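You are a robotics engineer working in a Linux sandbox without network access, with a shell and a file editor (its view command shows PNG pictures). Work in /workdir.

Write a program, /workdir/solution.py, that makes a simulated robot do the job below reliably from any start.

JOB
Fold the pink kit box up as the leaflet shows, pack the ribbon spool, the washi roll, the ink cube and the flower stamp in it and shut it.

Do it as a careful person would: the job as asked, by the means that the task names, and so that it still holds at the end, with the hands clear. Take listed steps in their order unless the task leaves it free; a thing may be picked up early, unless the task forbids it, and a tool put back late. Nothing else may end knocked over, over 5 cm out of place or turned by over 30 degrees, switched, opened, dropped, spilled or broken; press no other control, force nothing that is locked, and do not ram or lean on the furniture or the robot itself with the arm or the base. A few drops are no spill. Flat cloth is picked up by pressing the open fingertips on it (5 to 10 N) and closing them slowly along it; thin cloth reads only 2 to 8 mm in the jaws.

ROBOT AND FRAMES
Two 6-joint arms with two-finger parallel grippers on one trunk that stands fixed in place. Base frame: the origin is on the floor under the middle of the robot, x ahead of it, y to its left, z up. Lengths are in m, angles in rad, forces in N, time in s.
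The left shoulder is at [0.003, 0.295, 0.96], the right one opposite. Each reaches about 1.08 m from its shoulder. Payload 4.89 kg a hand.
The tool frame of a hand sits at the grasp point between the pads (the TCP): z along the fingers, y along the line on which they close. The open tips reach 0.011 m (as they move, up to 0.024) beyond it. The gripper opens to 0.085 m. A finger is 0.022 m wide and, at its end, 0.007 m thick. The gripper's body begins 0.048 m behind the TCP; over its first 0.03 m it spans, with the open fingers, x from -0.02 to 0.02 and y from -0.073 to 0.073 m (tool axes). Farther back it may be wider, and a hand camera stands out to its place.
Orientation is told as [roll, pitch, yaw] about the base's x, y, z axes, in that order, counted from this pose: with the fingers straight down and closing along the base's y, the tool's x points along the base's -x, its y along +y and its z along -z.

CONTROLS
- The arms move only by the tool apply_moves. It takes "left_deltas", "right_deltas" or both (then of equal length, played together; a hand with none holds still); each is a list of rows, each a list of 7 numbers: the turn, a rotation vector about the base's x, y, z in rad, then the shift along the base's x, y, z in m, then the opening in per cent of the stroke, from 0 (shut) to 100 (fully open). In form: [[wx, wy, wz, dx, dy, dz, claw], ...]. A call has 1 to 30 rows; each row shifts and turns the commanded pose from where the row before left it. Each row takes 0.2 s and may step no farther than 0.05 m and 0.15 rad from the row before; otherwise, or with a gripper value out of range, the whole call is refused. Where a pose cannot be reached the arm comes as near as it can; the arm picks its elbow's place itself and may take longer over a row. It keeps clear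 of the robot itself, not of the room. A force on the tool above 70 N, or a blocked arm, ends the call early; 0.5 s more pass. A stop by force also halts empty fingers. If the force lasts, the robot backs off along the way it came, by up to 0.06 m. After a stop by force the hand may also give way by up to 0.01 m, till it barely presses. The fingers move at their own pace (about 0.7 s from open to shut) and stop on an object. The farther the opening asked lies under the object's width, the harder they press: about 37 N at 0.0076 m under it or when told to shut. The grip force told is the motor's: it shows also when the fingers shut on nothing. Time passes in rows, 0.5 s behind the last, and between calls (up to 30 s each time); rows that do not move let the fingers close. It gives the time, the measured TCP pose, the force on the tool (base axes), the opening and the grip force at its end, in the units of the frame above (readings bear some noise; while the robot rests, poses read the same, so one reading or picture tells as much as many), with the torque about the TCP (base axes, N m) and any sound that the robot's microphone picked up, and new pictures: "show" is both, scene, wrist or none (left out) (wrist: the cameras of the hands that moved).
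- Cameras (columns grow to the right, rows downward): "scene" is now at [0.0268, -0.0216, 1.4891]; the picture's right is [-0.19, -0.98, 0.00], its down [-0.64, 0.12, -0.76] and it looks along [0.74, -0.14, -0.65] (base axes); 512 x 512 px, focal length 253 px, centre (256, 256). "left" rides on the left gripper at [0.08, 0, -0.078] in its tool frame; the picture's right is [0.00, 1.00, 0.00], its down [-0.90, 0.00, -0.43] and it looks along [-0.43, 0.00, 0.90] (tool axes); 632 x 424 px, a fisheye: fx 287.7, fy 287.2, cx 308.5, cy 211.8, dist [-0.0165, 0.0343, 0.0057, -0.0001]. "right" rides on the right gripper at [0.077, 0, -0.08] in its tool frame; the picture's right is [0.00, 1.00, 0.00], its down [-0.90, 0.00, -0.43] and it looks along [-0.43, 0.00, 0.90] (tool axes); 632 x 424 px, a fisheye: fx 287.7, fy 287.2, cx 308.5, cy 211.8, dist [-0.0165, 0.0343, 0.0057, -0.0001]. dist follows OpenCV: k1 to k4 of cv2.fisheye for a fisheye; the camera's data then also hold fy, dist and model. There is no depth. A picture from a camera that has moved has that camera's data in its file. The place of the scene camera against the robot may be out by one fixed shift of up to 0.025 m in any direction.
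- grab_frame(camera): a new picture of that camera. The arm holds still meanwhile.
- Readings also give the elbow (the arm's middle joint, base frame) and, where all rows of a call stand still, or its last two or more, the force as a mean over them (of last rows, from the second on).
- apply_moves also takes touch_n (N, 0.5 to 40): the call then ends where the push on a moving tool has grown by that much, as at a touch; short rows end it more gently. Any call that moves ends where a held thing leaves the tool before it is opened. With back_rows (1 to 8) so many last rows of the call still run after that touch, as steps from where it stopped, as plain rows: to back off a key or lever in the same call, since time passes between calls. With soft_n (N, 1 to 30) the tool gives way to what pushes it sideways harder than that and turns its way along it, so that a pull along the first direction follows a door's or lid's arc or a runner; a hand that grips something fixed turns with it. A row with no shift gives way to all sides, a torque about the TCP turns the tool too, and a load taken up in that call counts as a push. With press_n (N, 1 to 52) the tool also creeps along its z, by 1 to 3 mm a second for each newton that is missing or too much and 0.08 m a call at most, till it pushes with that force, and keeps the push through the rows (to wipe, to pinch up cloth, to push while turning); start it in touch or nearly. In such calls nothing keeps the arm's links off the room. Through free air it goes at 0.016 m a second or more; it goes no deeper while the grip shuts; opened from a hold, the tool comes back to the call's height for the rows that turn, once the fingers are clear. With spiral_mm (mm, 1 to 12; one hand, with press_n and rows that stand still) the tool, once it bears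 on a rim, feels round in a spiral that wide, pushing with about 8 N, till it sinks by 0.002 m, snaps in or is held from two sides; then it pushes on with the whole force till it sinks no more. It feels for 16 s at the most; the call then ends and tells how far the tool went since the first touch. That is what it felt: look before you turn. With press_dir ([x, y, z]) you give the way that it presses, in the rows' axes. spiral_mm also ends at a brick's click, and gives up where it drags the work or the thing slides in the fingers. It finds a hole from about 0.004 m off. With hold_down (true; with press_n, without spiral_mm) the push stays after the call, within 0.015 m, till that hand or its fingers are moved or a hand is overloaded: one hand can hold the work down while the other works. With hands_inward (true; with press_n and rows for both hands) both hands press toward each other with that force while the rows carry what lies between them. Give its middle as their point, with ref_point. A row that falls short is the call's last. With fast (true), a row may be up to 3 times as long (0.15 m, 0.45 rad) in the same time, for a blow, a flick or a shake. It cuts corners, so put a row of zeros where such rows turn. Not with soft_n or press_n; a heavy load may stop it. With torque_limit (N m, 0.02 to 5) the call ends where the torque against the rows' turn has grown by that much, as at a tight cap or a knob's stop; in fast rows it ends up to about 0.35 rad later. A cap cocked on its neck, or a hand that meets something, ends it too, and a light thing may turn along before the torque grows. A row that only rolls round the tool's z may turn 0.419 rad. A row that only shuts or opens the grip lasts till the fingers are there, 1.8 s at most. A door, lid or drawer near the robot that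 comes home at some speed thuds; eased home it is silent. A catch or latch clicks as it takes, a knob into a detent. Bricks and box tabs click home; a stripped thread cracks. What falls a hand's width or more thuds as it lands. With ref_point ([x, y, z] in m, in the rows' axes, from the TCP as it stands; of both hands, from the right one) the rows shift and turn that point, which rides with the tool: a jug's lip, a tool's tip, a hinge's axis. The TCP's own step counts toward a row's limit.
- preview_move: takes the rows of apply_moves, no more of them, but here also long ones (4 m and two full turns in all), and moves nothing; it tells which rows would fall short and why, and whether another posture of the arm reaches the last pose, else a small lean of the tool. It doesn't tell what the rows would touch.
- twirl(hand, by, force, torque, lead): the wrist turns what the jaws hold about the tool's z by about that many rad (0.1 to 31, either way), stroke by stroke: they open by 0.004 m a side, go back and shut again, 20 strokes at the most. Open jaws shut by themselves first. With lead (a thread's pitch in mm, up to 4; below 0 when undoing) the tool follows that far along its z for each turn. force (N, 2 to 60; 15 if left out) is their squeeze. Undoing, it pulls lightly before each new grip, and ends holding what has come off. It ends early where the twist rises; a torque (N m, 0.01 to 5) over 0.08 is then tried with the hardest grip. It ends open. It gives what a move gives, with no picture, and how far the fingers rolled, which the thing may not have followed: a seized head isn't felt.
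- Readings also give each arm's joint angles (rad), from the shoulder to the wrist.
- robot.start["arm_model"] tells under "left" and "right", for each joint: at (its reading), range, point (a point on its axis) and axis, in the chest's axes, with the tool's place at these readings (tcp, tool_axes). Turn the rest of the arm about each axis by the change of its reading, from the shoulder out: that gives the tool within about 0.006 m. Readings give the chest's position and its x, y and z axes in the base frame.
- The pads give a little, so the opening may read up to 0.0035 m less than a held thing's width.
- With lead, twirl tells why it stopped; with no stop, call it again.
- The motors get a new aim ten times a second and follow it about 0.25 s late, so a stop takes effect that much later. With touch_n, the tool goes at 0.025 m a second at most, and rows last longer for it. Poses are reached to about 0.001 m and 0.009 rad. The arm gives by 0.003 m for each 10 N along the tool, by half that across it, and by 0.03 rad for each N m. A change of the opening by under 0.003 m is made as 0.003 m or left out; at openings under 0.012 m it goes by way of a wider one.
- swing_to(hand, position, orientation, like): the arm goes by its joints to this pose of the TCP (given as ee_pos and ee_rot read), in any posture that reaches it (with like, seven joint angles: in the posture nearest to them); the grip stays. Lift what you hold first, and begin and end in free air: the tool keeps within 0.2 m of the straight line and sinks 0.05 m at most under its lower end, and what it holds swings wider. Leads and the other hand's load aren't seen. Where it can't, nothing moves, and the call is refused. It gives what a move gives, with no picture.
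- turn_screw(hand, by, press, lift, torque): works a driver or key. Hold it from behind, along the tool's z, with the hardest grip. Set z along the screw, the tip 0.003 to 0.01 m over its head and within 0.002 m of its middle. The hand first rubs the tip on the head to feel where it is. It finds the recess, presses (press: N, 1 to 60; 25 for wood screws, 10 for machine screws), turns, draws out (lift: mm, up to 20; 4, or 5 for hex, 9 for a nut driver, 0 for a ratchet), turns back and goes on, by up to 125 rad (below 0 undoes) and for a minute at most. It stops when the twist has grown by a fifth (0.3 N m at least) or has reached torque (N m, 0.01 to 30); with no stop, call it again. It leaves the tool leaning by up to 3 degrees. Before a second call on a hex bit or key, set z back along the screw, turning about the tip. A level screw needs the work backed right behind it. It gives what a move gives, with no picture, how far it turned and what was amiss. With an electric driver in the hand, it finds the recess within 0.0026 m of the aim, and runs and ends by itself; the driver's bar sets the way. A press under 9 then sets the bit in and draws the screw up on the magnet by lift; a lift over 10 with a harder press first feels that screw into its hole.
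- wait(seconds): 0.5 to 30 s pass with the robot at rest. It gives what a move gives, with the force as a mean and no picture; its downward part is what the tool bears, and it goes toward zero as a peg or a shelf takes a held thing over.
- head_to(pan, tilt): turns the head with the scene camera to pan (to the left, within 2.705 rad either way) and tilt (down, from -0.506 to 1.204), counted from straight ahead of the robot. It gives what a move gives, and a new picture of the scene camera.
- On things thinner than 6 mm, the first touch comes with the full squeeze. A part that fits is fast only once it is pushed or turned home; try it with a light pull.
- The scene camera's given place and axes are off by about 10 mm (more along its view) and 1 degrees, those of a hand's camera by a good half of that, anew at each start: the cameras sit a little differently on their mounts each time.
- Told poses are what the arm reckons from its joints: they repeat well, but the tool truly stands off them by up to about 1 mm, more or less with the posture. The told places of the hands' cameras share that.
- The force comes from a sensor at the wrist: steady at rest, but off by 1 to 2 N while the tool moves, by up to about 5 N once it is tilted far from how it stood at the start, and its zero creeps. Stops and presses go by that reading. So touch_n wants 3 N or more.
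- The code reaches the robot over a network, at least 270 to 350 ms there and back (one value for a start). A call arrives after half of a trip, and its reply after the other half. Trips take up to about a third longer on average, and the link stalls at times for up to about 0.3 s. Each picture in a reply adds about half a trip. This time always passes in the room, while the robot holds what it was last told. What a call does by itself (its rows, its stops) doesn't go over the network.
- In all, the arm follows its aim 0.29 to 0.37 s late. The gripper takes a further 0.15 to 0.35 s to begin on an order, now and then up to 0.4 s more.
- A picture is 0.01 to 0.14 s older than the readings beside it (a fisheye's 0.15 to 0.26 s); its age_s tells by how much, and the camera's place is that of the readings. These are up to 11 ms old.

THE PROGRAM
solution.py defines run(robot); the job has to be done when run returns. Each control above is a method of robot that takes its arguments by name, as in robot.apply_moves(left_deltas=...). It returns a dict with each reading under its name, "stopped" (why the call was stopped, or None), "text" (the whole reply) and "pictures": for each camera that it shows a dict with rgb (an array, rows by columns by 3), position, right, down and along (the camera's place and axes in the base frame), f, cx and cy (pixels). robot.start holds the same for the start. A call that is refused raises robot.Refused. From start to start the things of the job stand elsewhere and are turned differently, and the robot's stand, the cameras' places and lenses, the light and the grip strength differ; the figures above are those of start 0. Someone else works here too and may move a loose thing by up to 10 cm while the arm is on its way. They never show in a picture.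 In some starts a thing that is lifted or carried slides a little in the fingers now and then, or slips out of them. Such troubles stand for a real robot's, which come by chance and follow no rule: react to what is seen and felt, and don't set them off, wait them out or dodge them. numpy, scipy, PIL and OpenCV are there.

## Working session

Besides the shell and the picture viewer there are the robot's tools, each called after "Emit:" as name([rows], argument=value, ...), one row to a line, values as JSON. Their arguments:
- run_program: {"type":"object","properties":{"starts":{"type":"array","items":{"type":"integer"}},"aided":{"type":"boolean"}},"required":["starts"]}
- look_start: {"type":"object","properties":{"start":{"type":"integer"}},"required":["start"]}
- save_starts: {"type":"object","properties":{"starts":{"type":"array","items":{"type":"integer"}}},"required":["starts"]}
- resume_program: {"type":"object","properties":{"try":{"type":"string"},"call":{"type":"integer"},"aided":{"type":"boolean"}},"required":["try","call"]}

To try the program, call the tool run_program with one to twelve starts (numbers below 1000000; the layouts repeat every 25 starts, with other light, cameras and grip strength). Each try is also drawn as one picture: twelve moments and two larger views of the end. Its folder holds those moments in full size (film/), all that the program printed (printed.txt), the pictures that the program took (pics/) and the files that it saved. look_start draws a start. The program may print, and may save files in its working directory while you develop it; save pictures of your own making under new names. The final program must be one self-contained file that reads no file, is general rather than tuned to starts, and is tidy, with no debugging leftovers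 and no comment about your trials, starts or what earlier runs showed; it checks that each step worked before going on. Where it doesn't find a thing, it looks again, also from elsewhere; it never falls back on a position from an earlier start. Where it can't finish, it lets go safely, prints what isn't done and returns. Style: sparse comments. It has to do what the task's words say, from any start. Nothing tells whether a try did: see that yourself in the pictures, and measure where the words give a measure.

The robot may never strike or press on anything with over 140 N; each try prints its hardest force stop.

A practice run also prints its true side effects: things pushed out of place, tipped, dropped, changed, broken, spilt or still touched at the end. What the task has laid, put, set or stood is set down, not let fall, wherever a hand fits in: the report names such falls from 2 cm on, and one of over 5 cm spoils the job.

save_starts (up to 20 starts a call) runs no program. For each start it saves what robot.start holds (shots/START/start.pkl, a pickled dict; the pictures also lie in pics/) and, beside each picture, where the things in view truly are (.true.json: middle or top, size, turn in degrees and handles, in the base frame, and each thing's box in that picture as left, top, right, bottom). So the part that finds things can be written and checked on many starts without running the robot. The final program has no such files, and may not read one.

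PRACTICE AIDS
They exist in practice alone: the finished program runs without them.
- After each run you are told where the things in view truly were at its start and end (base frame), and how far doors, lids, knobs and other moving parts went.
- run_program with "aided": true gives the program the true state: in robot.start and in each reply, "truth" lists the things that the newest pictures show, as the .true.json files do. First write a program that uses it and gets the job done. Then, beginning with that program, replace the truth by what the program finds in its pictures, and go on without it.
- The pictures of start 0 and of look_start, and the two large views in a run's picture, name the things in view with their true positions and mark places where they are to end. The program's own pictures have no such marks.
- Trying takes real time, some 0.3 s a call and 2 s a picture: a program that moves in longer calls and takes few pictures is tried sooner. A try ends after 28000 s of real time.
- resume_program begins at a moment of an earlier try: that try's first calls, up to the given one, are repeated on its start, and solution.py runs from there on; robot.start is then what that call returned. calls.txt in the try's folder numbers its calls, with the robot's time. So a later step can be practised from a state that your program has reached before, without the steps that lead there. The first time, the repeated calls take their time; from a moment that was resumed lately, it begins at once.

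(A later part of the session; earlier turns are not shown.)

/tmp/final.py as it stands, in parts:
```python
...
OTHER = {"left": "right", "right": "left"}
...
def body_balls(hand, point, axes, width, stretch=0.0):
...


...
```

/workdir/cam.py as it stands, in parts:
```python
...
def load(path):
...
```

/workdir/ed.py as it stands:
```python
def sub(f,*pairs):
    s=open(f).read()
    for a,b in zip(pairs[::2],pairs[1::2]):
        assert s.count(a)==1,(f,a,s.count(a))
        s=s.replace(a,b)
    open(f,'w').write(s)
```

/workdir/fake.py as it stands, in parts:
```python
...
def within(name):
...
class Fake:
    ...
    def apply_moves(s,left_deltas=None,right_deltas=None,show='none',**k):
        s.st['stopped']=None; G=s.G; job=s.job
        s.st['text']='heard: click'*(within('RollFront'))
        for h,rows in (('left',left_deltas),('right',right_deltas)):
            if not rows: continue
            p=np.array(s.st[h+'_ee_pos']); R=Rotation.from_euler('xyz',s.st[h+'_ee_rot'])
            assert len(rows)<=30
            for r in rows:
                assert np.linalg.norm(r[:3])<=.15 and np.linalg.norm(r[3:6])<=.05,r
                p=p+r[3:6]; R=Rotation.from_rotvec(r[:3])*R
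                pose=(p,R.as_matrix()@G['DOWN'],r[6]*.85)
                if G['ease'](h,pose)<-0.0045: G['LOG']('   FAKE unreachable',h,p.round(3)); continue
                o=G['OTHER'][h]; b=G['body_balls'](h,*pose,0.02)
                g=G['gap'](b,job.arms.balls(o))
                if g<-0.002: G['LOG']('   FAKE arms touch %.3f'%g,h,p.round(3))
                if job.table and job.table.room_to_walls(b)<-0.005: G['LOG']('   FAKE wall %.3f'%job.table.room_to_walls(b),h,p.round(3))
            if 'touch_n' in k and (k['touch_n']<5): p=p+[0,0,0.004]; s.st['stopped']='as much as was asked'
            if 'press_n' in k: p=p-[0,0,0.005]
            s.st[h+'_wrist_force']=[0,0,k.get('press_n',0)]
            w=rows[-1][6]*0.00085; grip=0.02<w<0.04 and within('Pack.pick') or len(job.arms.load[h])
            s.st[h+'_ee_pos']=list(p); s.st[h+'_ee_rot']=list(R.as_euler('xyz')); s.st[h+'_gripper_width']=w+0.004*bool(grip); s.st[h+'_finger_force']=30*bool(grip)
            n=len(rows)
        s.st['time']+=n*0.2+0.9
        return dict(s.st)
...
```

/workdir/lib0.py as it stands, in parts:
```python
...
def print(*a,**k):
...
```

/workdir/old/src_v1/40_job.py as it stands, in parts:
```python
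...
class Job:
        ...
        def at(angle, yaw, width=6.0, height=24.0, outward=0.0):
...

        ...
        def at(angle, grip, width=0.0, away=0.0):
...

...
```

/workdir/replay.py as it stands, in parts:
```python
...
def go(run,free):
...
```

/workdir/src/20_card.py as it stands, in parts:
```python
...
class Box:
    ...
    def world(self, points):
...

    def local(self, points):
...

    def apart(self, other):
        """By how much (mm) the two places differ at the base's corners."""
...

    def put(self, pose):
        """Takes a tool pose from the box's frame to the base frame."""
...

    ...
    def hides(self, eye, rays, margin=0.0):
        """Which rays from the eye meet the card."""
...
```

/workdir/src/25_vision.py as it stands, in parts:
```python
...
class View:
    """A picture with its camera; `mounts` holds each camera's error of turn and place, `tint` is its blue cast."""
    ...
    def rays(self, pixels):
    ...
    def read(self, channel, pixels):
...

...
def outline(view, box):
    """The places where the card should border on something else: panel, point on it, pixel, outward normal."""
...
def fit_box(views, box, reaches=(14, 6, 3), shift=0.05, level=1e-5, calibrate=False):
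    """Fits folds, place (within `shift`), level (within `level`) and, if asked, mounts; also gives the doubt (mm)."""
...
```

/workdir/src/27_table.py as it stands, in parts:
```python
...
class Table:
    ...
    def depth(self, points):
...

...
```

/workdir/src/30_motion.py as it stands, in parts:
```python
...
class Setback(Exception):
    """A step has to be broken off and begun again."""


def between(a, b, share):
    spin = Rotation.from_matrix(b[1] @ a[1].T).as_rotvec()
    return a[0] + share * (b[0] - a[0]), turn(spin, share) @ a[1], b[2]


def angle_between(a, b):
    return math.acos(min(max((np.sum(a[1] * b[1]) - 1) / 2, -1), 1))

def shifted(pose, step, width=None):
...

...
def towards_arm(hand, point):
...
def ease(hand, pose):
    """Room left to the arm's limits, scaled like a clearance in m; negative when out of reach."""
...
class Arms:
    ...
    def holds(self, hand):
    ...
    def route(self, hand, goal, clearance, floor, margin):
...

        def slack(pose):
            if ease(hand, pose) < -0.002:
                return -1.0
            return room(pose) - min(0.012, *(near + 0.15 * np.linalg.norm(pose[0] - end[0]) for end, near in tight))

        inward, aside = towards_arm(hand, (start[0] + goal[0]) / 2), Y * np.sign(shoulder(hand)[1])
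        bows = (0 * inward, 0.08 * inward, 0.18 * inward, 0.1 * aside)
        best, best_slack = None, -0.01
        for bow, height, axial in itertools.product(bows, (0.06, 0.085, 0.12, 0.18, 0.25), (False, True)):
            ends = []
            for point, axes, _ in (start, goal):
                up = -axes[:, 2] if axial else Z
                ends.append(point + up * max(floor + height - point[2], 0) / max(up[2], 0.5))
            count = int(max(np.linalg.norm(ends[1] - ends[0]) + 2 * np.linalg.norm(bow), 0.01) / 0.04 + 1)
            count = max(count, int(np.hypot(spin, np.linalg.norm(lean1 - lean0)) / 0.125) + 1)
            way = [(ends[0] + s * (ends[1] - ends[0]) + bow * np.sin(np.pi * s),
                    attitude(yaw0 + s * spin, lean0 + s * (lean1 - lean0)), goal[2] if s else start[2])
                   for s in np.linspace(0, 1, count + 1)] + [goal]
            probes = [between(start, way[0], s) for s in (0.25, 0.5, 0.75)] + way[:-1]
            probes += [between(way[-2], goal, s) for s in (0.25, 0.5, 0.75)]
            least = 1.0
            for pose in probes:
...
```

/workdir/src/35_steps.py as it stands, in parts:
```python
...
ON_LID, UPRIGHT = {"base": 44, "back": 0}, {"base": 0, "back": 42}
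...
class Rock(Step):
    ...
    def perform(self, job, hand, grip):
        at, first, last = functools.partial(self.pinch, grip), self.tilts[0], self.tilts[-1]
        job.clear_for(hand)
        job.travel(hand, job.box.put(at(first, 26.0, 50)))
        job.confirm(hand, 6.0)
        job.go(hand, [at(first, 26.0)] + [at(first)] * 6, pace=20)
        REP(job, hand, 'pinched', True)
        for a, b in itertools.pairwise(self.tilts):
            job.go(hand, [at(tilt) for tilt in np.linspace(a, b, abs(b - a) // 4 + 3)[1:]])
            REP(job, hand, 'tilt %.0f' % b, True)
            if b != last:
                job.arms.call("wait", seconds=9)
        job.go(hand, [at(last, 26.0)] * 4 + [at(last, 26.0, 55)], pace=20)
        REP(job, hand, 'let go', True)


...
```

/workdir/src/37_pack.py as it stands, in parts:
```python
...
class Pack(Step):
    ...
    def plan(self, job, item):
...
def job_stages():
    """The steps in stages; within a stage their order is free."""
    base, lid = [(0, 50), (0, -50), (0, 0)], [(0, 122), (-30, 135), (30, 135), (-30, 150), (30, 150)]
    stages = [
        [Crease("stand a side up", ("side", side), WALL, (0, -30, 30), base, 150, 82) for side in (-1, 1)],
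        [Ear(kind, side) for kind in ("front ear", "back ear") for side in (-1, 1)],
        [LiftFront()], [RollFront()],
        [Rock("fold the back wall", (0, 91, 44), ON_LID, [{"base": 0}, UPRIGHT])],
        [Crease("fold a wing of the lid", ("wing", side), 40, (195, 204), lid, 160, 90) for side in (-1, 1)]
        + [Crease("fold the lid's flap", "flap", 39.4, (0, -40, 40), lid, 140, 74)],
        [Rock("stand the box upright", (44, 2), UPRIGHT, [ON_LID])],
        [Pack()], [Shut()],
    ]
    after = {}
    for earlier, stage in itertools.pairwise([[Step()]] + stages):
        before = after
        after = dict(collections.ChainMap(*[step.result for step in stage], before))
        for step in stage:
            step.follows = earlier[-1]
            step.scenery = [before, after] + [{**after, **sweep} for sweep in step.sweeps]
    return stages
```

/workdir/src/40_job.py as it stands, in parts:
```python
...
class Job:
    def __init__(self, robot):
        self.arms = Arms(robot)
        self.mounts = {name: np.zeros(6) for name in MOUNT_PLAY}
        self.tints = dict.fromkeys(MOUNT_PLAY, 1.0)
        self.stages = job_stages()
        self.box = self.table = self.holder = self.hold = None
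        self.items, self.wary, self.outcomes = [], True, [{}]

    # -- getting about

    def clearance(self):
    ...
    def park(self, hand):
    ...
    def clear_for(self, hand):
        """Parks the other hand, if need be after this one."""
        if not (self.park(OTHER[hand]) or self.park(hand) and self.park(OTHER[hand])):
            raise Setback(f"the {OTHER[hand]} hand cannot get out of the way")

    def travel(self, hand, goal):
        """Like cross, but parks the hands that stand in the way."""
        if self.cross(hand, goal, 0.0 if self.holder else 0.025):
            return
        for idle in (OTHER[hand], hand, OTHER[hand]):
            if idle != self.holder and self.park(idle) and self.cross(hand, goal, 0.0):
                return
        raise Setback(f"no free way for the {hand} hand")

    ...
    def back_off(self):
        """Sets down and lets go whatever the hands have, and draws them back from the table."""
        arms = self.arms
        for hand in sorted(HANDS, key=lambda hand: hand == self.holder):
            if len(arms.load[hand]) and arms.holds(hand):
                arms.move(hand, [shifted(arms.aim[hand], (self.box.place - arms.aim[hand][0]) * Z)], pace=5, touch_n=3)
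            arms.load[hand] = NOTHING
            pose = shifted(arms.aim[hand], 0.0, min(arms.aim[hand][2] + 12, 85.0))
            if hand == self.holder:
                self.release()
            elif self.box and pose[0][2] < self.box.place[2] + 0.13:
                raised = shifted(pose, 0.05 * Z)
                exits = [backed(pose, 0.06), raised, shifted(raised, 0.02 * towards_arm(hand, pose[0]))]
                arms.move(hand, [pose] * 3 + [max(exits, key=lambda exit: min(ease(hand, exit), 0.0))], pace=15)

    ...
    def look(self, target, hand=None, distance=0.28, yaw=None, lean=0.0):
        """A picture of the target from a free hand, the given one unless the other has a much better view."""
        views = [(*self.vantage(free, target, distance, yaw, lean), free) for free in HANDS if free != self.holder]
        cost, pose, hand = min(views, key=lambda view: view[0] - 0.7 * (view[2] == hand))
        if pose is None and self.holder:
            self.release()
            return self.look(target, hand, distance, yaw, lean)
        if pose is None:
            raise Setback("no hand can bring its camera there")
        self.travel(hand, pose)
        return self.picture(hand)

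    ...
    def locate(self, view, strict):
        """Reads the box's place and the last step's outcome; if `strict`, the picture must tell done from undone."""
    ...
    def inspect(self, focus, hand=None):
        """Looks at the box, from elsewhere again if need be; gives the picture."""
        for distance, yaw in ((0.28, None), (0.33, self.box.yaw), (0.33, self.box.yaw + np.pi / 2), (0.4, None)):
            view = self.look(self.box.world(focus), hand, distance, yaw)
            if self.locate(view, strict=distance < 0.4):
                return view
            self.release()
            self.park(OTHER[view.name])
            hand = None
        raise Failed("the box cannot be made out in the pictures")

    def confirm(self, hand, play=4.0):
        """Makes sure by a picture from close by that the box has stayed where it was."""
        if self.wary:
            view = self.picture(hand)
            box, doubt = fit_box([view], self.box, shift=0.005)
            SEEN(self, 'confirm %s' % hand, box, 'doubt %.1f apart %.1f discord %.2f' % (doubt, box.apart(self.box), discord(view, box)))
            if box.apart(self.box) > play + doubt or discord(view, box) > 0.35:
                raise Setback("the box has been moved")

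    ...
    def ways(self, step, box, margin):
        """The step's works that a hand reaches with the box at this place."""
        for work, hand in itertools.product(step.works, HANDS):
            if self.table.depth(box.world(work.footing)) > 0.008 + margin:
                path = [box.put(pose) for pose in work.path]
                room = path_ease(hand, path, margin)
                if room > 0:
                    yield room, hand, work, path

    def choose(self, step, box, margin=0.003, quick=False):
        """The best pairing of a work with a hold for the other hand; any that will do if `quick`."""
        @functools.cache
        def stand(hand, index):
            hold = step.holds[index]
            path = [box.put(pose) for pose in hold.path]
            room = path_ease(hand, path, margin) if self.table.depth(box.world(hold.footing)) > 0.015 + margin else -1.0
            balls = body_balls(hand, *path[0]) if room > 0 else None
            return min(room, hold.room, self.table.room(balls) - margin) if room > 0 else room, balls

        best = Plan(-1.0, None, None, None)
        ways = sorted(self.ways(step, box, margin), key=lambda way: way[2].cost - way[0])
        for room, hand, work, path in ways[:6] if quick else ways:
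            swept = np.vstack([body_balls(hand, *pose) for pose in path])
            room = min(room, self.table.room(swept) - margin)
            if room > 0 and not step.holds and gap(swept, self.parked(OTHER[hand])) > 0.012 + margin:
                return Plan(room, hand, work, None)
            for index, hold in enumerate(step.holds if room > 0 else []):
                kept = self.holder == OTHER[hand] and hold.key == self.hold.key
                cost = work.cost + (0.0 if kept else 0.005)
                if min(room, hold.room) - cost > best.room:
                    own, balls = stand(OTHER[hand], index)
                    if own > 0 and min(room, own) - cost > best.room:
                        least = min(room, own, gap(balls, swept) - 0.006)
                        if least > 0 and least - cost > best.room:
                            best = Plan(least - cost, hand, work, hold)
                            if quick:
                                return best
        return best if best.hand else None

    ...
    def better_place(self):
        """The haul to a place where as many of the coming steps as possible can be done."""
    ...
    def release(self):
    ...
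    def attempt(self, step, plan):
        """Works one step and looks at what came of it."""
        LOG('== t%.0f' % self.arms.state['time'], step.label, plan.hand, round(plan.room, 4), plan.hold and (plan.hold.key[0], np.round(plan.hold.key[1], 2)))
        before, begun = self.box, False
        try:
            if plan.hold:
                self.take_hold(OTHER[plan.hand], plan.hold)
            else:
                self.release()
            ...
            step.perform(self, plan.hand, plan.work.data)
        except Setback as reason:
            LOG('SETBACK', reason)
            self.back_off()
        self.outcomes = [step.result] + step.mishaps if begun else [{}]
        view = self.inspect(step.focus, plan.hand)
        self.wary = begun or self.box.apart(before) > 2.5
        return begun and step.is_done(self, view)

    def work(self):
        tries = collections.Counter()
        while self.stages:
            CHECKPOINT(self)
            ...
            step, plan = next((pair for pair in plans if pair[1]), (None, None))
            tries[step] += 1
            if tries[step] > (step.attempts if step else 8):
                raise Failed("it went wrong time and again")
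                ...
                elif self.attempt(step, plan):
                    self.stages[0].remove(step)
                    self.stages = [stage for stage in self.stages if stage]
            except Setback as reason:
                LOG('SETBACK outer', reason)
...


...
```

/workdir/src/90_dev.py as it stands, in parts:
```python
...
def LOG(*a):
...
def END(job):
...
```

View /workdir/v.png

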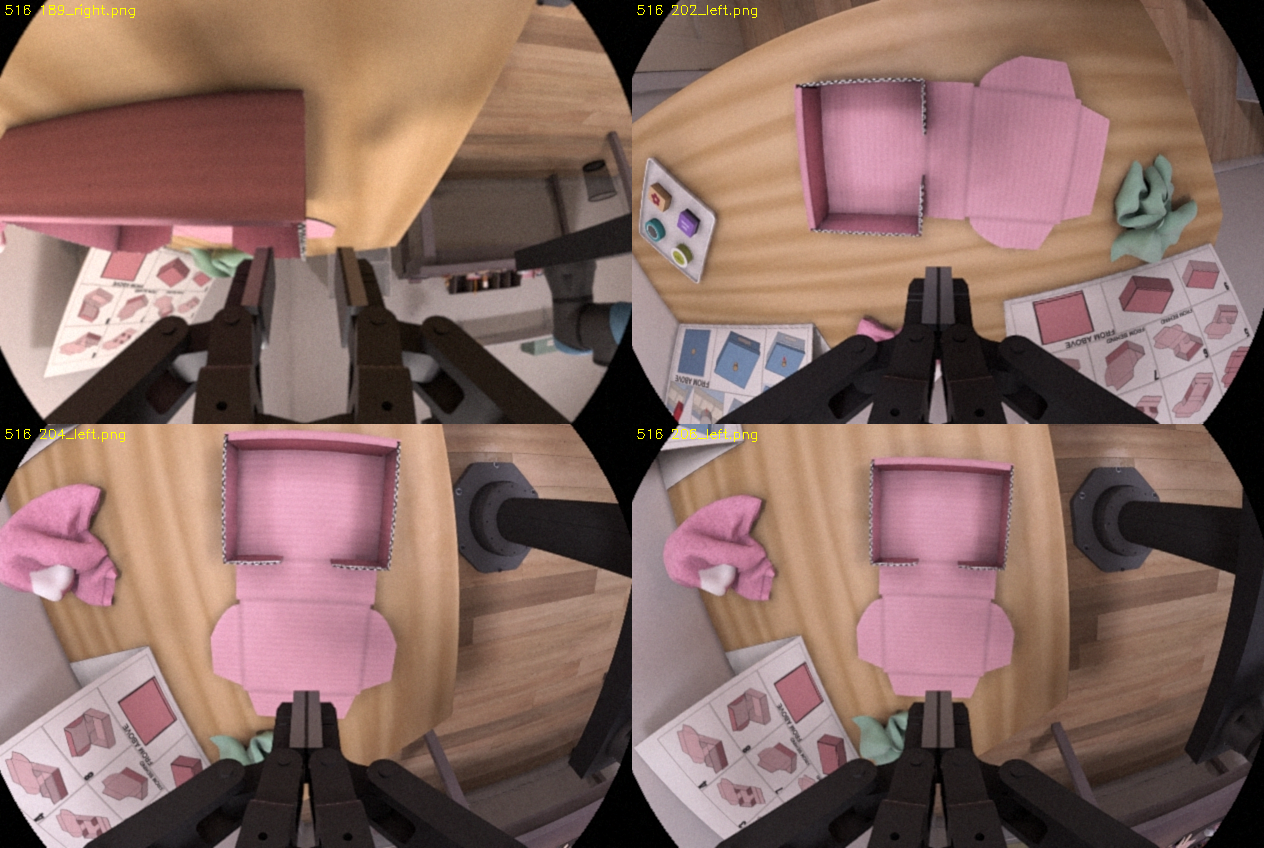

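```bash
cd /workdir; sed -n 30,140p src/10_kin.py
```

```text
def wrap(angle):
    return (angle + np.pi) % (2 * np.pi) - np.pi


def heading(angle):
    return np.array([math.cos(angle), math.sin(angle), 0.0])


def attitude(yaw, lean=(0.0, 0.0)):
    """Tool axes: fingers down, turned by yaw, then the wrist leant along the vector `lean` (rad)."""
    return turn([-lean[1], lean[0], 0.0], 1.0) @ turn(Z, yaw) @ DOWN


def yaw_and_lean(axes):
    up = -axes[:, 2]
    size = np.hypot(up[0], up[1])
    lean = up[:2] / max(size, 1e-9) * np.arctan2(size, up[2])
    level = turn([lean[1], -lean[0], 0.0], 1.0) @ axes
    return np.arctan2(-level[0, 1], level[1, 1]), lean


# ---------------------------------------------------------------- arm and hand model

JOINT_LOW = rad([-170, -95, 2, -66, 10, -175])
JOINT_HIGH = rad([170, 112, 164, 273, 170, 175])
SHOULDER = np.array([0.06, 0.42, 0.96])
UPPER_ARM, FOREARM, SIDE_STEP, WRIST_STEP, HAND_LENGTH = 0.425, 0.392, 0.134, 0.1, 0.242
# Balls along the links: first and last share of the link, how many, radius.
LINKS = [(0, 1.15, 4, 0.065), (0, 1, 9, 0.05), (-0.2, 1, 5, 0.045), (-0.25, 1, 5, 0.045)]
LINK_MIX = np.array([np.eye(5)[i] * (1 - s) + np.eye(5)[i + 1] * s
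                     for i, (a, b, n, _) in enumerate(LINKS) for s in np.linspace(a, b, n)])
LINK_RADII = np.array([radius for _, _, n, radius in LINKS for _ in range(n)])


def arm_posture(hand, point, axes, stretch=0.0):
    """Joint angles, spare reach and the links' landmarks for a tool pose; None if out of reach by over `stretch`."""
    mirror = np.array([1.0, 1.0 if hand == "left" else -1.0, 1.0])
    tool_x, tool_z = axes[:, 0] * mirror, axes[:, 2] * mirror
    wrist = point * mirror - HAND_LENGTH * tool_z - SHOULDER
    radius = math.hypot(wrist[0], wrist[1])
    if radius < 0.25:
        return None
    q1 = -math.atan2(wrist[1], wrist[0]) - math.asin(SIDE_STEP / radius)
    ahead, across = heading(-q1), heading(np.pi / 2 - q1)
    pitch = math.atan2(-tool_z @ ahead, -tool_z[2])
    step = ahead * math.cos(pitch) - Z * math.sin(pitch)
    knuckle = wrist - WRIST_STEP * step
    u, v = knuckle @ ahead, knuckle[2]
    spare = UPPER_ARM + FOREARM - math.hypot(u, v)
    if spare <= -stretch:
        return None
    q3 = math.acos(min(max((u * u + v * v - UPPER_ARM**2 - FOREARM**2) / (2 * UPPER_ARM * FOREARM), -1), 1))
    q2 = math.atan2(u, v) - math.atan2(FOREARM * math.sin(q3), UPPER_ARM + FOREARM * math.cos(q3))
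    q5 = math.acos(min(max(-tool_z @ across, -1), 1))
    q6 = math.atan2(-axes[:, 1] * mirror @ step * mirror[1], -step @ tool_x)
    elbow = UPPER_ARM * (ahead * math.sin(q2) + Z * math.cos(q2))
    marks = np.array([elbow - 0.19 * across, elbow, knuckle + SIDE_STEP * across, knuckle, wrist])
    return np.array([q1, q2, q3, q2 + q3 - pitch, q5, q6]), spare, (marks + SHOULDER) * mirror


def finger_joint(width):
    y = 37.0 - (85.4 - width) / 2
    return 13.2 + y, np.sqrt(57.5**2 - y * y) - 77.5


def tip_depth(width):
    """How far (mm) the fingertips lie beyond the tool point at this opening (mm)."""
    return finger_joint(width)[1] + 44.5


@functools.lru_cache(maxsize=None)
def hand_balls(width):
    """The gripper and its camera as balls (centre, radius) in the tool frame."""
    y, z = finger_joint(width)
    shut = 1 - width / 85.0
    crank = np.array([62.0 - 6.5 * shut**2, -87.6 + 23.8 * shut])
    bars = [((width / 2 + 4, z + 40.5), (width / 2 + 4, z + 11), 7, 4, 6),
            ((width / 2 + 8, z + 35), (y + 14, z), 4, 6, 5), ((y + 18, z - 6.5), crank, 6, 7, 5),
            ((y, z), (13.2, -77.5), 12, 7, 5), (crank, (30.6, -83.5), 6, 7, 3)]
    balls = [(sx * x, sy * b, c, r) for a, e, x, r, n in bars for b, c in np.linspace(a, e, n)
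             for sx in (-1, 1) for sy in (-1, 1)]
    balls += [(0, 0, -68, 22), (78, 0, -84, 21), (52, 0, -90, 14), (-44, 0, -84, 17)]
    return np.array(balls + [(0, 0, z, 41) for z in np.linspace(-266, -82, 8)]) * MM


def carried(balls, point, axes):
    return np.hstack([balls[:, :3] @ axes.T + point, balls[:, 3:]])


def tool_balls(point, axes, width):
    return carried(hand_balls(round(width)), point, axes)


def body_balls(hand, point, axes, width, stretch=0.0):
    marks = arm_posture(hand, point, axes, stretch)[2]
    return np.vstack([np.hstack([LINK_MIX @ marks, LINK_RADII[:, None]]), tool_balls(point, axes, width)])


def gap(a, b, beyond=0.03):
    """The least distance between two sets of balls, or `beyond` if it is larger."""
    for _ in range(2):
        low, high = (b[:, :3] - b[:, 3:]).min(0) - beyond, (b[:, :3] + b[:, 3:]).max(0) + beyond
        a, b = b, a[((a[:, :3] + a[:, 3:] > low) & (a[:, :3] - a[:, 3:] < high)).all(1)]
        if not len(b):
            return beyond
    return min(beyond, (cdist(a[:, :3], b[:, :3]) - a[:, 3:] - b[:, 3]).min())
```

```bash
cd /workdir; export OMP_NUM_THREADS=1 OPENBLAS_NUM_THREADS=1; cat > /tmp/r1.py <<'EOF'
import sys; sys.path.insert(0,'/workdir')
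import replay, numpy as np, fake, pickle
np.set_printoptions(precision=3,suppress=True,linewidth=200)
G=replay.go('036_start511',False); job=G['JOB'][0]; globals().update({k:v for k,v in G.items() if not k.startswith('__')})
st=job.stages[0][0]; plan=job.choose(st,job.box); print(plan.hand,plan.room,plan.hold.key)
job.park('left'); job.park('right')
goal=job.box.put(plan.hold.path[1]); cl=job.clearance(); hand='right'
print('goal',goal[0],ease(hand,goal),cl(body_balls(hand,*goal)), job.box.local(goal[0]), job.box.local(job.arms.aim[hand][0]))
for up in (0,.02,.04,.06,.08,.1,.14):
    print(up,[ (round(ease(hand,p),3), round(cl(body_balls(hand,*p,np.inf)),3)) for b in (0,.04,.08,.12,.16,.2) for p in [shifted(goal,up*Z+b*towards_arm(hand,goal[0]))]])
EOF
python3 /tmp/r1.py
```

```text
Stopped: it went wrong time and again. Not done: fold a wing of the lid; fold a wing of the lid; fold the lid's flap; stand the box upright; pack the goods; tuck the flap in and shut the lid.
left 0.006099869084671563 ((30, 135, 2.8), (np.float64(5.759586531581287), 0.42, np.float64(3.141592653589793)))
goal [0.755 0.135 0.821] 0.011792038102931729 0.03 [ 29.853 135.085  81.397] [-130.397 -318.618  230.   ]
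0 [(0.012, 0.03), (0.071, np.float64(0.011)), (0.131, np.float64(-0.012)), (np.float64(0.146), np.float64(-0.012)), (np.float64(0.143), np.float64(-0.013)), (np.float64(0.14), np.float64(-0.007))]
0.02 [(0.008, 0.03), (0.067, np.float64(0.024)), (0.126, np.float64(0.0)), (np.float64(0.146), np.float64(-0.008)), (np.float64(0.143), np.float64(-0.008)), (np.float64(0.14), np.float64(-0.006))]
0.04 [(0.003, 0.03), (0.062, 0.03), (0.121, np.float64(0.018)), (np.float64(0.146), np.float64(0.006)), (np.float64(0.143), np.float64(-0.005)), (np.float64(0.14), np.float64(-0.003))]
0.06 [(-0.003, 0.03), (0.056, 0.03), (0.115, 0.03), (np.float64(0.146), np.float64(0.016)), (np.float64(0.143), np.float64(-0.005)), (np.float64(0.14), np.float64(0.007))]
0.08 [(-1.0, 0.03), (0.05, 0.03), (0.108, 0.03), (np.float64(0.146), np.float64(0.026)), (np.float64(0.143), np.float64(0.006)), (np.float64(0.14), np.float64(0.019))]
0.1 [(-1.0, 0.03), (0.042, 0.03), (0.1, 0.03), (np.float64(0.145), 0.03), (np.float64(0.143), np.float64(0.026)), (np.float64(0.14), 0.03)]
0.14 [(-1.0, 0.03), (0.026, 0.03), (0.083, 0.03), (np.float64(0.136), 0.03), (np.float64(0.143), 0.03), (np.float64(0.14), 0.03)]
```

```bash
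cd /workdir; export OMP_NUM_THREADS=1 OPENBLAS_NUM_THREADS=1; cat > /tmp/r2.py <<'EOF'
import sys; sys.path.insert(0,'/workdir')
import replay, numpy as np, cam
G=replay.go('036_start506',False); job=G['JOB'][0]; globals().update({k:v for k,v in G.items() if not k.startswith('__')})
p=cam.load('/workdir/runs/036_start506/pics/203_left.png'); p['position']=np.array(p['position'])
view=View('left',p,job.mounts,job.tints['left']); box,_=fit_box([view],job.box,shift=.005)
_, _, pixels, normals = outline(view, box)
step = max(3.0, 0.004 * view.focal[0] / np.linalg.norm(view.eye - box.place))
inside, outside = pixels - step * normals, pixels + step * normals
covered = box.hides(view.eye, view.rays(inside))
w1=(covered & (view.read(view.wood, inside) > 0.5)); w2=(view.read(view.card, outside) > 0.5)
right = (view.read(view.card, inside) > 0.5) & (view.read(view.wood, outside) > 0.5)
print(step,w1.sum(),w2.sum(),right.sum(),len(pixels))
im=cv2.resize(p['rgb'][:,:,::-1],None,fx=2,fy=2).copy()
for q,a,b,r in zip(pixels,w1,w2,right): cv2.circle(im,tuple(int(v) for v in q*2),3,(0,0,255) if a else (255,0,0) if b else (0,255,0) if r else (200,200,200),-1)
cv2.imwrite('/workdir/v.png',im)
EOF
python3 /tmp/r2.py
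```

```text
Stopped: it went wrong time and again. Not done: fold the back wall; fold a wing of the lid; fold a wing of the lid; fold the lid's flap; stand the box upright; pack the goods; tuck the flap in and shut the lid.
6.2169906557453025 0 42 59 155
```

View /workdir/v.png

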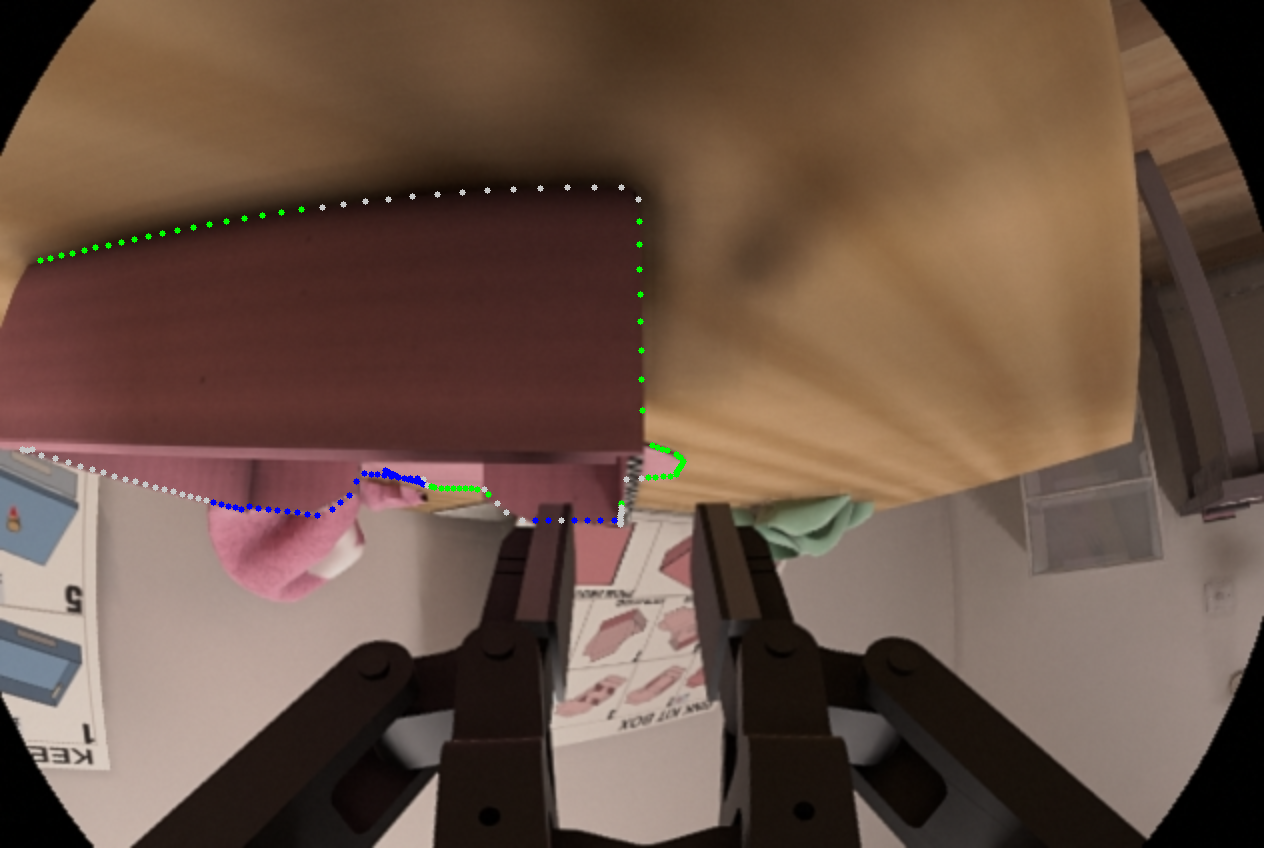

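```bash
cd /workdir; for r in runs/034_start4{00,07,09,12,21}; do echo $r; sed -n '/== .*fold the back wall/,/locate/p' $r/log.txt | grep -E "pinched|tilt|STOP|let go" | cut -c1-175; done | head -44; grep -h "left the tool" runs/034_*/log.txt | cut -c1-150 | sort | uniq -c | sort -rn | head -5
```

```text
runs/034_start400
  #160 t467 l pinched tcp[-81.  -7.  42.] e[ 0.8 -0.3  0.2] F[-0.6 -0.4  1.5] w3.1/27 | 
  #161 t470 l tilt 30 tcp[-81.  24.  74.] e[ 0.7 -0.6  0.7] F[ 0.4 -1.4  4.4] w2.7/26 | 
  #162 t472 l tilt 61 tcp[-81.  66.  85.] e[ 0.8 -0.6  0.5] F[-0.3 -0.5  3.7] w2.7/27 | 
  #164 t475 l tilt 91 tcp[-82. 108.  75.] e[ 0.3 -0.7  1.2] F[ 1.3 -1.4  2.6] w2.7/27 | bk=90 fr=89 in=89 Lbe=90 Lfe=90 Ls=90 Rfe=90 top=90 box [-1. 68. 70.] -1 t91
  #166 t487 l tilt 75 tcp[-82.  88.  83.] e[0.3 0.9 0.4] F[0.5 1.  2.5] w2.7/26 | 
  #167 t489 l tilt 60 tcp[-81.  65.  85.] e[0.9 0.5 0.3] F[0.2 1.  1.1] w2.7/27 | 
  #168 t490 l tilt 44 tcp[-81.  42.  81.] e[ 0.6 -0.1  0.2] F[-0.4  0.1  2.2] w2.7/27 | 
  #170 t493 l let go tcp[-81.  38. 136.] e[ 0.6 -0.1  0.3] F[-0.6  0.3  0.9] w25.8/0 | bk=44 fr=89 in=89 Lbe=86 Lfe=90 Ls=90 Rbe=86 Rfe=90 Rs=89 top=90 box [ 0. 18. 49.] -1 t4
runs/034_start407
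  #158 t451 l pinched tcp[-82.  -7.  42.] e[-0.3 -0.9  0. ] F[ 0.9 -0.1  0.9] w2.9/38 | 
  #159 t454 l tilt 30 tcp[-82.  23.  75.] e[-0.  -1.1  1.3] F[-0.9 -0.1  3.9] w2.9/37 | 
  #160 t456 l tilt 61 tcp[-82.  65.  86.] e[-0.3 -1.1  1.5] F[-0.6 -1.5  2.7] w2.9/38 | 
  #162 t459 l tilt 91 tcp[-82. 107.  75.] e[-0.  -1.5  1.2] F[-0.4 -2.4  2.8] w2.9/37 | bk=88 fr=89 in=86 Lbe=90 Lfe=90 Ls=90 lid=2 Rfe=90 top=93 box [-1. 66. 70.] -0 t91
  #164 t471 l tilt 75 tcp[-82.  86.  83.] e[-0.1 -1.4  0.9] F[0.1 0.3 0.9] w2.9/37 | 
  #165 t473 l tilt 60 tcp[-82.  64.  86.] e[-0.2 -0.7  0.8] F[ 0.2 -0.2  0.8] w2.9/37 | 
  #166 t474 l tilt 44 tcp[-83.  42.  83.] e[-0.6 -0.9  1.4] F[0.  0.8 0.5] w2.9/38 | 
  #168 t477 l let go tcp[-82.  37. 137.] e[ 0.1 -1.   0.8] F[0.1 1.1 0.8] w26.0/0 | bk=43 fr=89 in=86 Lbe=86 Lfe=90 Ls=90 Rbe=86 Rfe=90 Rs=90 top=93 box [-1. 17. 47.] 1 t43
runs/034_start409
  #163 t456 l pinched tcp[-81.  -1.  47.] e[ 0.5 -0.2  0.2] F[ 1.5 -0.4  0.7] w2.9/20 | 
  #164 t458 l tilt 30 tcp[-82.  31.  75.] e[ 0.4 -0.1  0.9] F[ 1.3 -1.1  2.9] w3.2/19 | 
  #165 t461 l tilt 61 tcp[-82.  73.  83.] e[ 0.1 -0.3  0.6] F[ 0.6 -0.5  1.9] w2.9/20 | 
  #167 t464 l tilt 91 tcp[-82. 113.  69.] e[ 0.2 -0.   0.8] F[ 0.4 -2.1  1.8] w2.9/20 | bk=89 fr=89 in=88 Lbe=90 Lfe=90 Ls=90 lid=1 Rfe=90 top=91 box [-0. 67. 69.] -1 t90
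  #169 t476 l tilt 75 tcp[-82.  93.  78.] e[-0.4 -0.1  0.1] F[ 0.7  0.2 -0.6] w2.9/20 | 
  #170 t478 l tilt 60 tcp[-82.  72.  82.] e[0.4 0.4 0.1] F[ 0.8 -0.5 -1. ] w2.9/19 | 
  #171 t479 l tilt 44 tcp[-81.  50.  81.] e[ 0.6  0.2 -0.1] F[ 0.8 -0.4 -0.5] w2.9/20 | 
  #173 t482 l let go tcp[-82.  61. 135.] e[-0.1 -0.2  0.5] F[ 0.9 -0.2 -0.5] w26.0/0 | bk=43 fr=89 in=88 Lbe=86 Lfe=90 Ls=90 Rbe=88 Rfe=90 top=91 box [ 1. 17. 47.] 0 t43
runs/034_start412
  #143 t416 l pinched tcp[-82.  -6.  42.] e[ 0.1  0.6 -0.2] F[ 1.5 -0.8 -1.8] w2.7/37 | 
  #144 t418 l tilt 30 tcp[-81.  24.  74.] e[ 0.6 -0.4  1.2] F[ 0.1 -1.6  0.5] w2.7/37 | 
  #145 t421 l tilt 61 tcp[-81.  66.  86.] e[ 0.6 -0.5  0.9] F[-1.  -2.5  2.4] w2.7/37 | 
  #147 t423 l tilt 91 tcp[-81. 108.  75.] e[ 1.  -0.4  1.8] F[-3.9 -3.2  6.1] w2.7/36 | bk=90 fr=89 in=89 Lbe=90 Lfe=90 Ls=90 Rfe=90 top=90 box [ 0. 67. 69.] -0 t91
  #149 t435 l tilt 75 tcp[-82.  88.  83.] e[0.5 0.3 0.9] F[-1.  -0.6  3.6] w2.7/37 | 
  #150 t437 l tilt 60 tcp[-82.  65.  85.] e[0.1 0.3 0.5] F[-0.6 -0.4  3.4] w2.7/36 | 
  #151 t439 l tilt 44 tcp[-82.  42.  81.] e[-0.4 -0.1  0.3] F[ 0.8 -0.4  1.7] w2.7/37 | 
  #153 t442 l let go tcp[-82.  37. 136.] e[-0.4 -0.6  0.2] F[-0.1 -0.9 -1.3] w26.1/0 | bk=44 fr=89 in=89 Lbe=86 Lfe=90 Ls=90 Rbe=86 Rfe=90 Rs=89 top=90 box [-0. 19. 49.] -0 t4
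  #156 t448 l pinched tcp[-82.  42.  81.] e[ 0.  -0.  -0.5] F[ 0.4 -0.8 -0.7] w2.7/37 | 
  #157 t450 l tilt 30 tcp[-81.  24.  72.] e[ 0.5 -0.1 -0.6] F[ 0.5 -0.1 -0.9] w2.7/37 | 
  #158 t452 l tilt 16 tcp[-82.   8.  61.] e[ 0.5 -0.   0.3] F[ 1.4 -0.7 -2.2] w2.7/36 | 
  #159 t454 l tilt 2 tcp[-81.  -5.  44.] e[ 0.6 -0.2 -0.3] F[ 1.6 -1.2 -1.4] w2.7/36 | 
  #161 t456 l let go tcp[-81. -45.  81.] e[ 0.6  0.1 -0.9] F[ 1.8 -0.7 -2.5] w26.1/0 | bk=42 fr=89 in=89 Lbe=86 Lfe=90 Ls=90 Rbe=86 Rfe=90 Rs=89 top=90 box [ 0. -1.  2.] -0 t0
  #167 t470 l pinched tcp[-83.  -7.  43.] e[-0.7 -0.7  0.8] F[ 1.  -1.6 -2.5] w2.7/37 | 
  #168 t473 l tilt 30 tcp[-83.  23.  74.] e[-0.6 -1.4  0.7] F[ 0.8 -0.3 -2. ] w2.7/36 | 
  #169 t476 l tilt 61 tcp[-83.  66.  86.] e[-0.5 -0.8  1. ] F[-0.6 -1.7  2.6] w2.7/36 | 
      2    #148 STOP stopped in row 3 (right hand): the held thing left the tool; the commanded pose is now the measured one
      1 SETBACK stopped in row 10 (right hand): the held thing left the tool; the commanded pose is now the measured one
      1    #85 STOP stopped in row 9 (left hand): the held thing left the tool; the commanded pose is now the measured one
      1    #82 STOP stopped in row 6 (right hand): the held thing left the tool; the commanded pose is now the measured one
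      1    #316 STOP stopped in row 10 (right hand): the held thing left the tool; the commanded pose is now the measured one
```

```bash
cd /workdir; grep -h " hold tcp" runs/034_*/log.txt | grep -o "w[0-9.-]*/[0-9]*" | cut -d/ -f1 | sort | uniq -c; cat > /tmp/e1.py <<'EOF'
from ed import sub
sub('src/30_motion.py',
'''    """A step has to be broken off and begun again."""
''','''    """A step has to be broken off and begun again."""


class Blocked(Setback):
    """There is no free way to where a hand is wanted."""


class Moved(Setback):
    """The box does not seem to stand where it was last seen."""
''',
'''        best, best_slack = None, -0.01
        for bow, height, axial in itertools.product(bows, (0.06, 0.085, 0.12, 0.18, 0.25), (False, True)):
            ends = []
            for point, axes, _ in (start, goal):
                up = -axes[:, 2] if axial else Z
                ends.append(point + up * max(floor + height - point[2], 0) / max(up[2], 0.5))
''','''        exits = zip(*[(Z, -axes[:, 2], Z + 0.35 * towards_arm(hand, point)) for point, axes, _ in (start, goal)])
        best, best_slack = None, -0.01
        for bow, height, ups in itertools.product(bows, (0.06, 0.085, 0.12, 0.18, 0.25), exits):
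            ends = [point + up * max(floor + height - point[2], 0) / max(up[2], 0.5)
                    for point, up in zip((start[0], goal[0]), ups)]
''')
sub('src/35_steps.py',
'''            job.go(hand, [at(tilt) for tilt in np.linspace(a, b, abs(b - a) // 4 + 3)[1:]])
''','''            if not job.arms.holds(hand):
                raise Setback("the side wall is not in the fingers")
            job.go(hand, [at(tilt) for tilt in np.linspace(a, b, abs(b - a) // 4 + 3)[1:]], carrying=True)
''')
sub('src/37_pack.py',
'''    stages = [
''','''    fallen_back = [{"base": 0}] + [{"base": 0, "back": a} for a in (4, 9, 15, 23, 32, 42)]
    stages = [
''',
'''ON_LID, [{"base": 0}, UPRIGHT])''','''ON_LID, fallen_back)''')
sub('src/40_job.py',
'''        self.items, self.wary, self.outcomes = [], True, [{}]
''','''        self.items, self.wary, self.outcomes = [], True, [{}]
        self.tries, self.barred = collections.Counter(), set()
''',
'''raise Setback(f"the {OTHER[hand]} hand cannot get out of the way")''','''raise Blocked(f"the {OTHER[hand]} hand cannot get out of the way")''',
'''raise Setback(f"no free way for the {hand} hand")''','''raise Blocked(f"no free way for the {hand} hand")''',
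'''raise Setback("no hand can bring its camera there")''','''raise Blocked("no hand can bring its camera there")''',
'''raise Setback("the box has been moved")''','''raise Moved("the box has been moved")''',
'''            view = self.look(self.box.world(focus), hand, distance, yaw)
            if self.locate(view, strict=distance < 0.4):
                return view
            self.release()
            self.park(OTHER[view.name])
            hand = None
''','''            with contextlib.suppress(Blocked):
                view = self.look(self.box.world(focus), hand, distance, yaw)
                if self.locate(view, strict=distance < 0.4):
                    return view
                self.release()
                self.park(OTHER[view.name])
            self.release()
            hand = None
''',
'''            if self.table.depth(box.world(work.footing)) > 0.008 + margin:
''','''            if (hand, work.data) not in self.barred and self.table.depth(box.world(work.footing)) > 0.008 + margin:
''',
'''                if min(room, hold.room) - cost > best.room:
''','''                if min(room, hold.room) - cost > best.room and (OTHER[hand], hold.key[0]) not in self.barred:
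''',
'''        self.release()
        way = self.better_place()
''','''        self.release()
        self.barred.clear()
        way = self.better_place()
''',
'''        before, begun = self.box, False
''','''        before, begun, alarmed = self.box, False, False
''',
'''        except Setback as reason:
            LOG('SETBACK', reason)
            self.back_off()
''','''        except Setback as setback:
            LOG('SETBACK', setback)
            alarmed = isinstance(setback, Moved)
            if isinstance(setback, Blocked):
                self.barred.add((plan.hand, plan.work.data) if begun else (OTHER[plan.hand], plan.hold.key[0]))
                self.tries[step] -= 1
            self.back_off()
''',
'''        self.wary = begun or self.box.apart(before) > 2.5
''','''        self.wary = not alarmed or self.box.apart(before) > 2.5
''',
'''        tries = collections.Counter()
''','',
'''            tries[step] += 1
            if tries[step] >''','''            self.tries[step] += 1
            if self.tries[step] >''',
'''                    self.stages[0].remove(step)
''','''                    self.barred.clear()
                    self.stages[0].remove(step)
''')
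EOF
PYTHONPATH=. python3 /tmp/e1.py; ./mk.sh dbg; export OMP_NUM_THREADS=1 OPENBLAS_NUM_THREADS=1; time (echo 036_start506 036_start511 036_start516 036_start517 | xargs -n1 -P2 python3 replay.py); for s in 506 511 516 517; do echo "=== $s"; grep -v "cpu" /tmp/rp_036_start$s/log.txt | sed -n '/fold the back wall/,$p' | cut -c1-230 | head -12; done
```

```text
     92 w0.0
      2 w84.8
      2 w85.0
      4 w85.1
      1 w85.2
      3 w85.3
=== 506
== t347 fold the back wall left 0.0077 None
  #181 confirm left [ 0.764 -0.101] -48.7  doubt 0.6 apart 2.8 discord 0.37 n104
SETBACK the box has been moved
  #184 locate left [ 0.765 -0.101] -48.6  doubt 1.4 discord 0.01 [435 161 224 346 405 473 537 571] n107 fit Ls=89 Rs=89 Lfe=90 Rfe=90 Lbe=86 Rbe=86 front=90 top=90 inner=90 | true None 
== t361 fold the back wall left 0.0105 None
SETBACK the side wall is not in the fingers
ELSEWHERE s/186_left.png
  #186 locate left [ 0.764 -0.101] -48.4  doubt 0.9 discord 0.32 [877 556 596 563 432 265 188 139] n69 fit Ls=90 Rs=87 Lfe=90 Rfe=90 Lbe=86 Rbe=86 front=90 top=90 inner=90 back=44 | true None 
  #186 locate left [ 0.772 -0.108] -59.6  doubt 1.7 discord 0.48 [920 797 665 596 460 270 128 102] n61 fit Ls=89 Rs=90 Lfe=90 Rfe=90 Lbe=86 Rbe=86 front=90 top=90 inner=90 back=36 | true None 
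ROUTE FAIL right [ 0.514 -0.346  0.97 ] (np.float64(2.2918071947038388), array([-0., -0.])) -> [ 0.846 -0.048  0.983] (np.float64(-1.1979648765563529), array([-0., -0.])) 0.025 gap -0.04301249992448607 other [ 0.833 -0.004  0.933]
DIVERGED /workdir/runs/036_start506/pics/190_left.png right
=== 511
== t376 fold the back wall left 0.02 None
ROUTE FAIL left [0.708 0.05  0.797] (np.float64(2.565078515873773), array([-0.12257299,  0.40171615])) -> [ 0.606 -0.008  0.823] (np.float64(1.340603250439639), array([-0.15971586, -0.68153565])) 0.025 gap 0.021413804174577722 oth
  #190 confirm left [0.694 0.008] -13.0  doubt 0.6 apart 1.1 discord 0.01 n153
SETBACK the side wall is not in the fingers
  #198 locate left [0.695 0.01 ] -13.3  doubt 1.7 discord 0.00 [ 24 203 263 385 510 627 711 764] n100 fit Ls=89 Rs=90 Lfe=90 Rfe=90 Lbe=86 Rbe=86 front=90 top=90 inner=90 base=42 | true None 
== t393 fold a wing of the lid left 0.0061 ((30, 135, 2.8), array([5.76, 0.42, 3.14]))
ROUTE FAIL right [ 0.495 -0.27   0.97 ] (np.float64(2.912930924808388), array([-0., -0.])) -> [0.755 0.135 0.821] (np.float64(2.3856644906936326), array([ 0.30560677, -0.28810502])) 0.025 gap -0.00795873195536929 other [0.723 0.12
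DIVERGED /workdir/runs/036_start511/pics/202_left.png right
=== 516
== t358 fold the back wall right 0.02 None
  #189 confirm right [ 0.743 -0.137] -11.4  doubt 0.5 apart 1.3 discord 0.06 n182
SETBACK the side wall is not in the fingers
  #198 locate right [ 0.745 -0.12 ] -13.7  doubt 1.6 discord 0.00 [478 166  14  14 133 259 349 411] n99 fit Ls=89 Rs=89 Lfe=90 Rfe=90 Lbe=86 Rbe=86 front=90 top=90 inner=90 back=6 | true None 
== t376 fold the back wall right 0.02 None
DIVERGED /workdir/runs/036_start516/pics/202_left.png right
=== 517
== t399 fold the back wall left 0.02 None
  #194 confirm left [ 0.698 -0.009] -13.4  doubt 0.5 apart 0.5 discord 0.00 n168
SETBACK the side wall is not in the fingers
  #202 locate left [ 0.698 -0.007] -13.5  doubt 1.7 discord 0.00 [ 26 185 221 338 460 576 647 709] n98 fit Ls=90 Rs=89 Lfe=90 Rfe=90 Lbe=86 Rbe=86 front=90 top=90 inner=90 base=42 | true None 
== t423 fold a wing of the lid left 0.0061 ((30, 135, 2.8), array([5.76, 0.42, 3.14]))
ROUTE FAIL right [ 0.498 -0.28   0.97 ] (np.float64(-2.7766914778936953), array([-0., -0.])) -> [0.758 0.117 0.821] (np.float64(2.3816837398652924), array([ 0.30445748, -0.28931928])) 0.025 gap -0.008888320737429092 other [0.727 0
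DIVERGED /workdir/runs/036_start517/pics/205_left.png right
real	1m32.846s
user	2m31.717s
sys	0m0.891s
```

```bash
cd /workdir; PYTHONPATH=. python3 - <<'EOF'
from ed import sub
sub('fake.py',"within('Pack.pick') or len(job.arms.load[h])","within('Pack.pick') or len(job.arms.load[h]) or w==0 and within('Rock.perform')")
EOF
cat > freeall.sh <<'EOF'
#!/bin/bash
cd /workdir; export OMP_NUM_THREADS=1 OPENBLAS_NUM_THREADS=1
echo "$@" | xargs -n1 -P2 python3 replay.py free
for r in "$@"; do echo "$r hauls $(grep -c '^haul' /tmp/rp_$r/log.txt) $(grep -E '^END' /tmp/rp_$r/log.txt | cut -c1-40)"; grep -E "FAKE|SETBACK|Error|Failed" /tmp/rp_$r/log.txt | cut -c1-150 | awk '{k=$1 $2} k!=p||$1!="FAKE"{print} {p=k}' | head -6; done
EOF
chmod +x freeall.sh; (./freeall.sh $(cd runs; ls -d 036_* 034_* 032_* 031_* 029_start222 026_start223 029_start224 024_start123 029_start21[1268] 029_start22[01]) > /tmp/freeall.txt 2>&1 &) ; sleep 5
```

```text
(no output)
```

```bash
sleep 575; ls -d /tmp/rp_* | wc -l
```

```text
32
```

```bash
sleep 575; ls -d /tmp/rp_* | wc -l
```

```text
57
```

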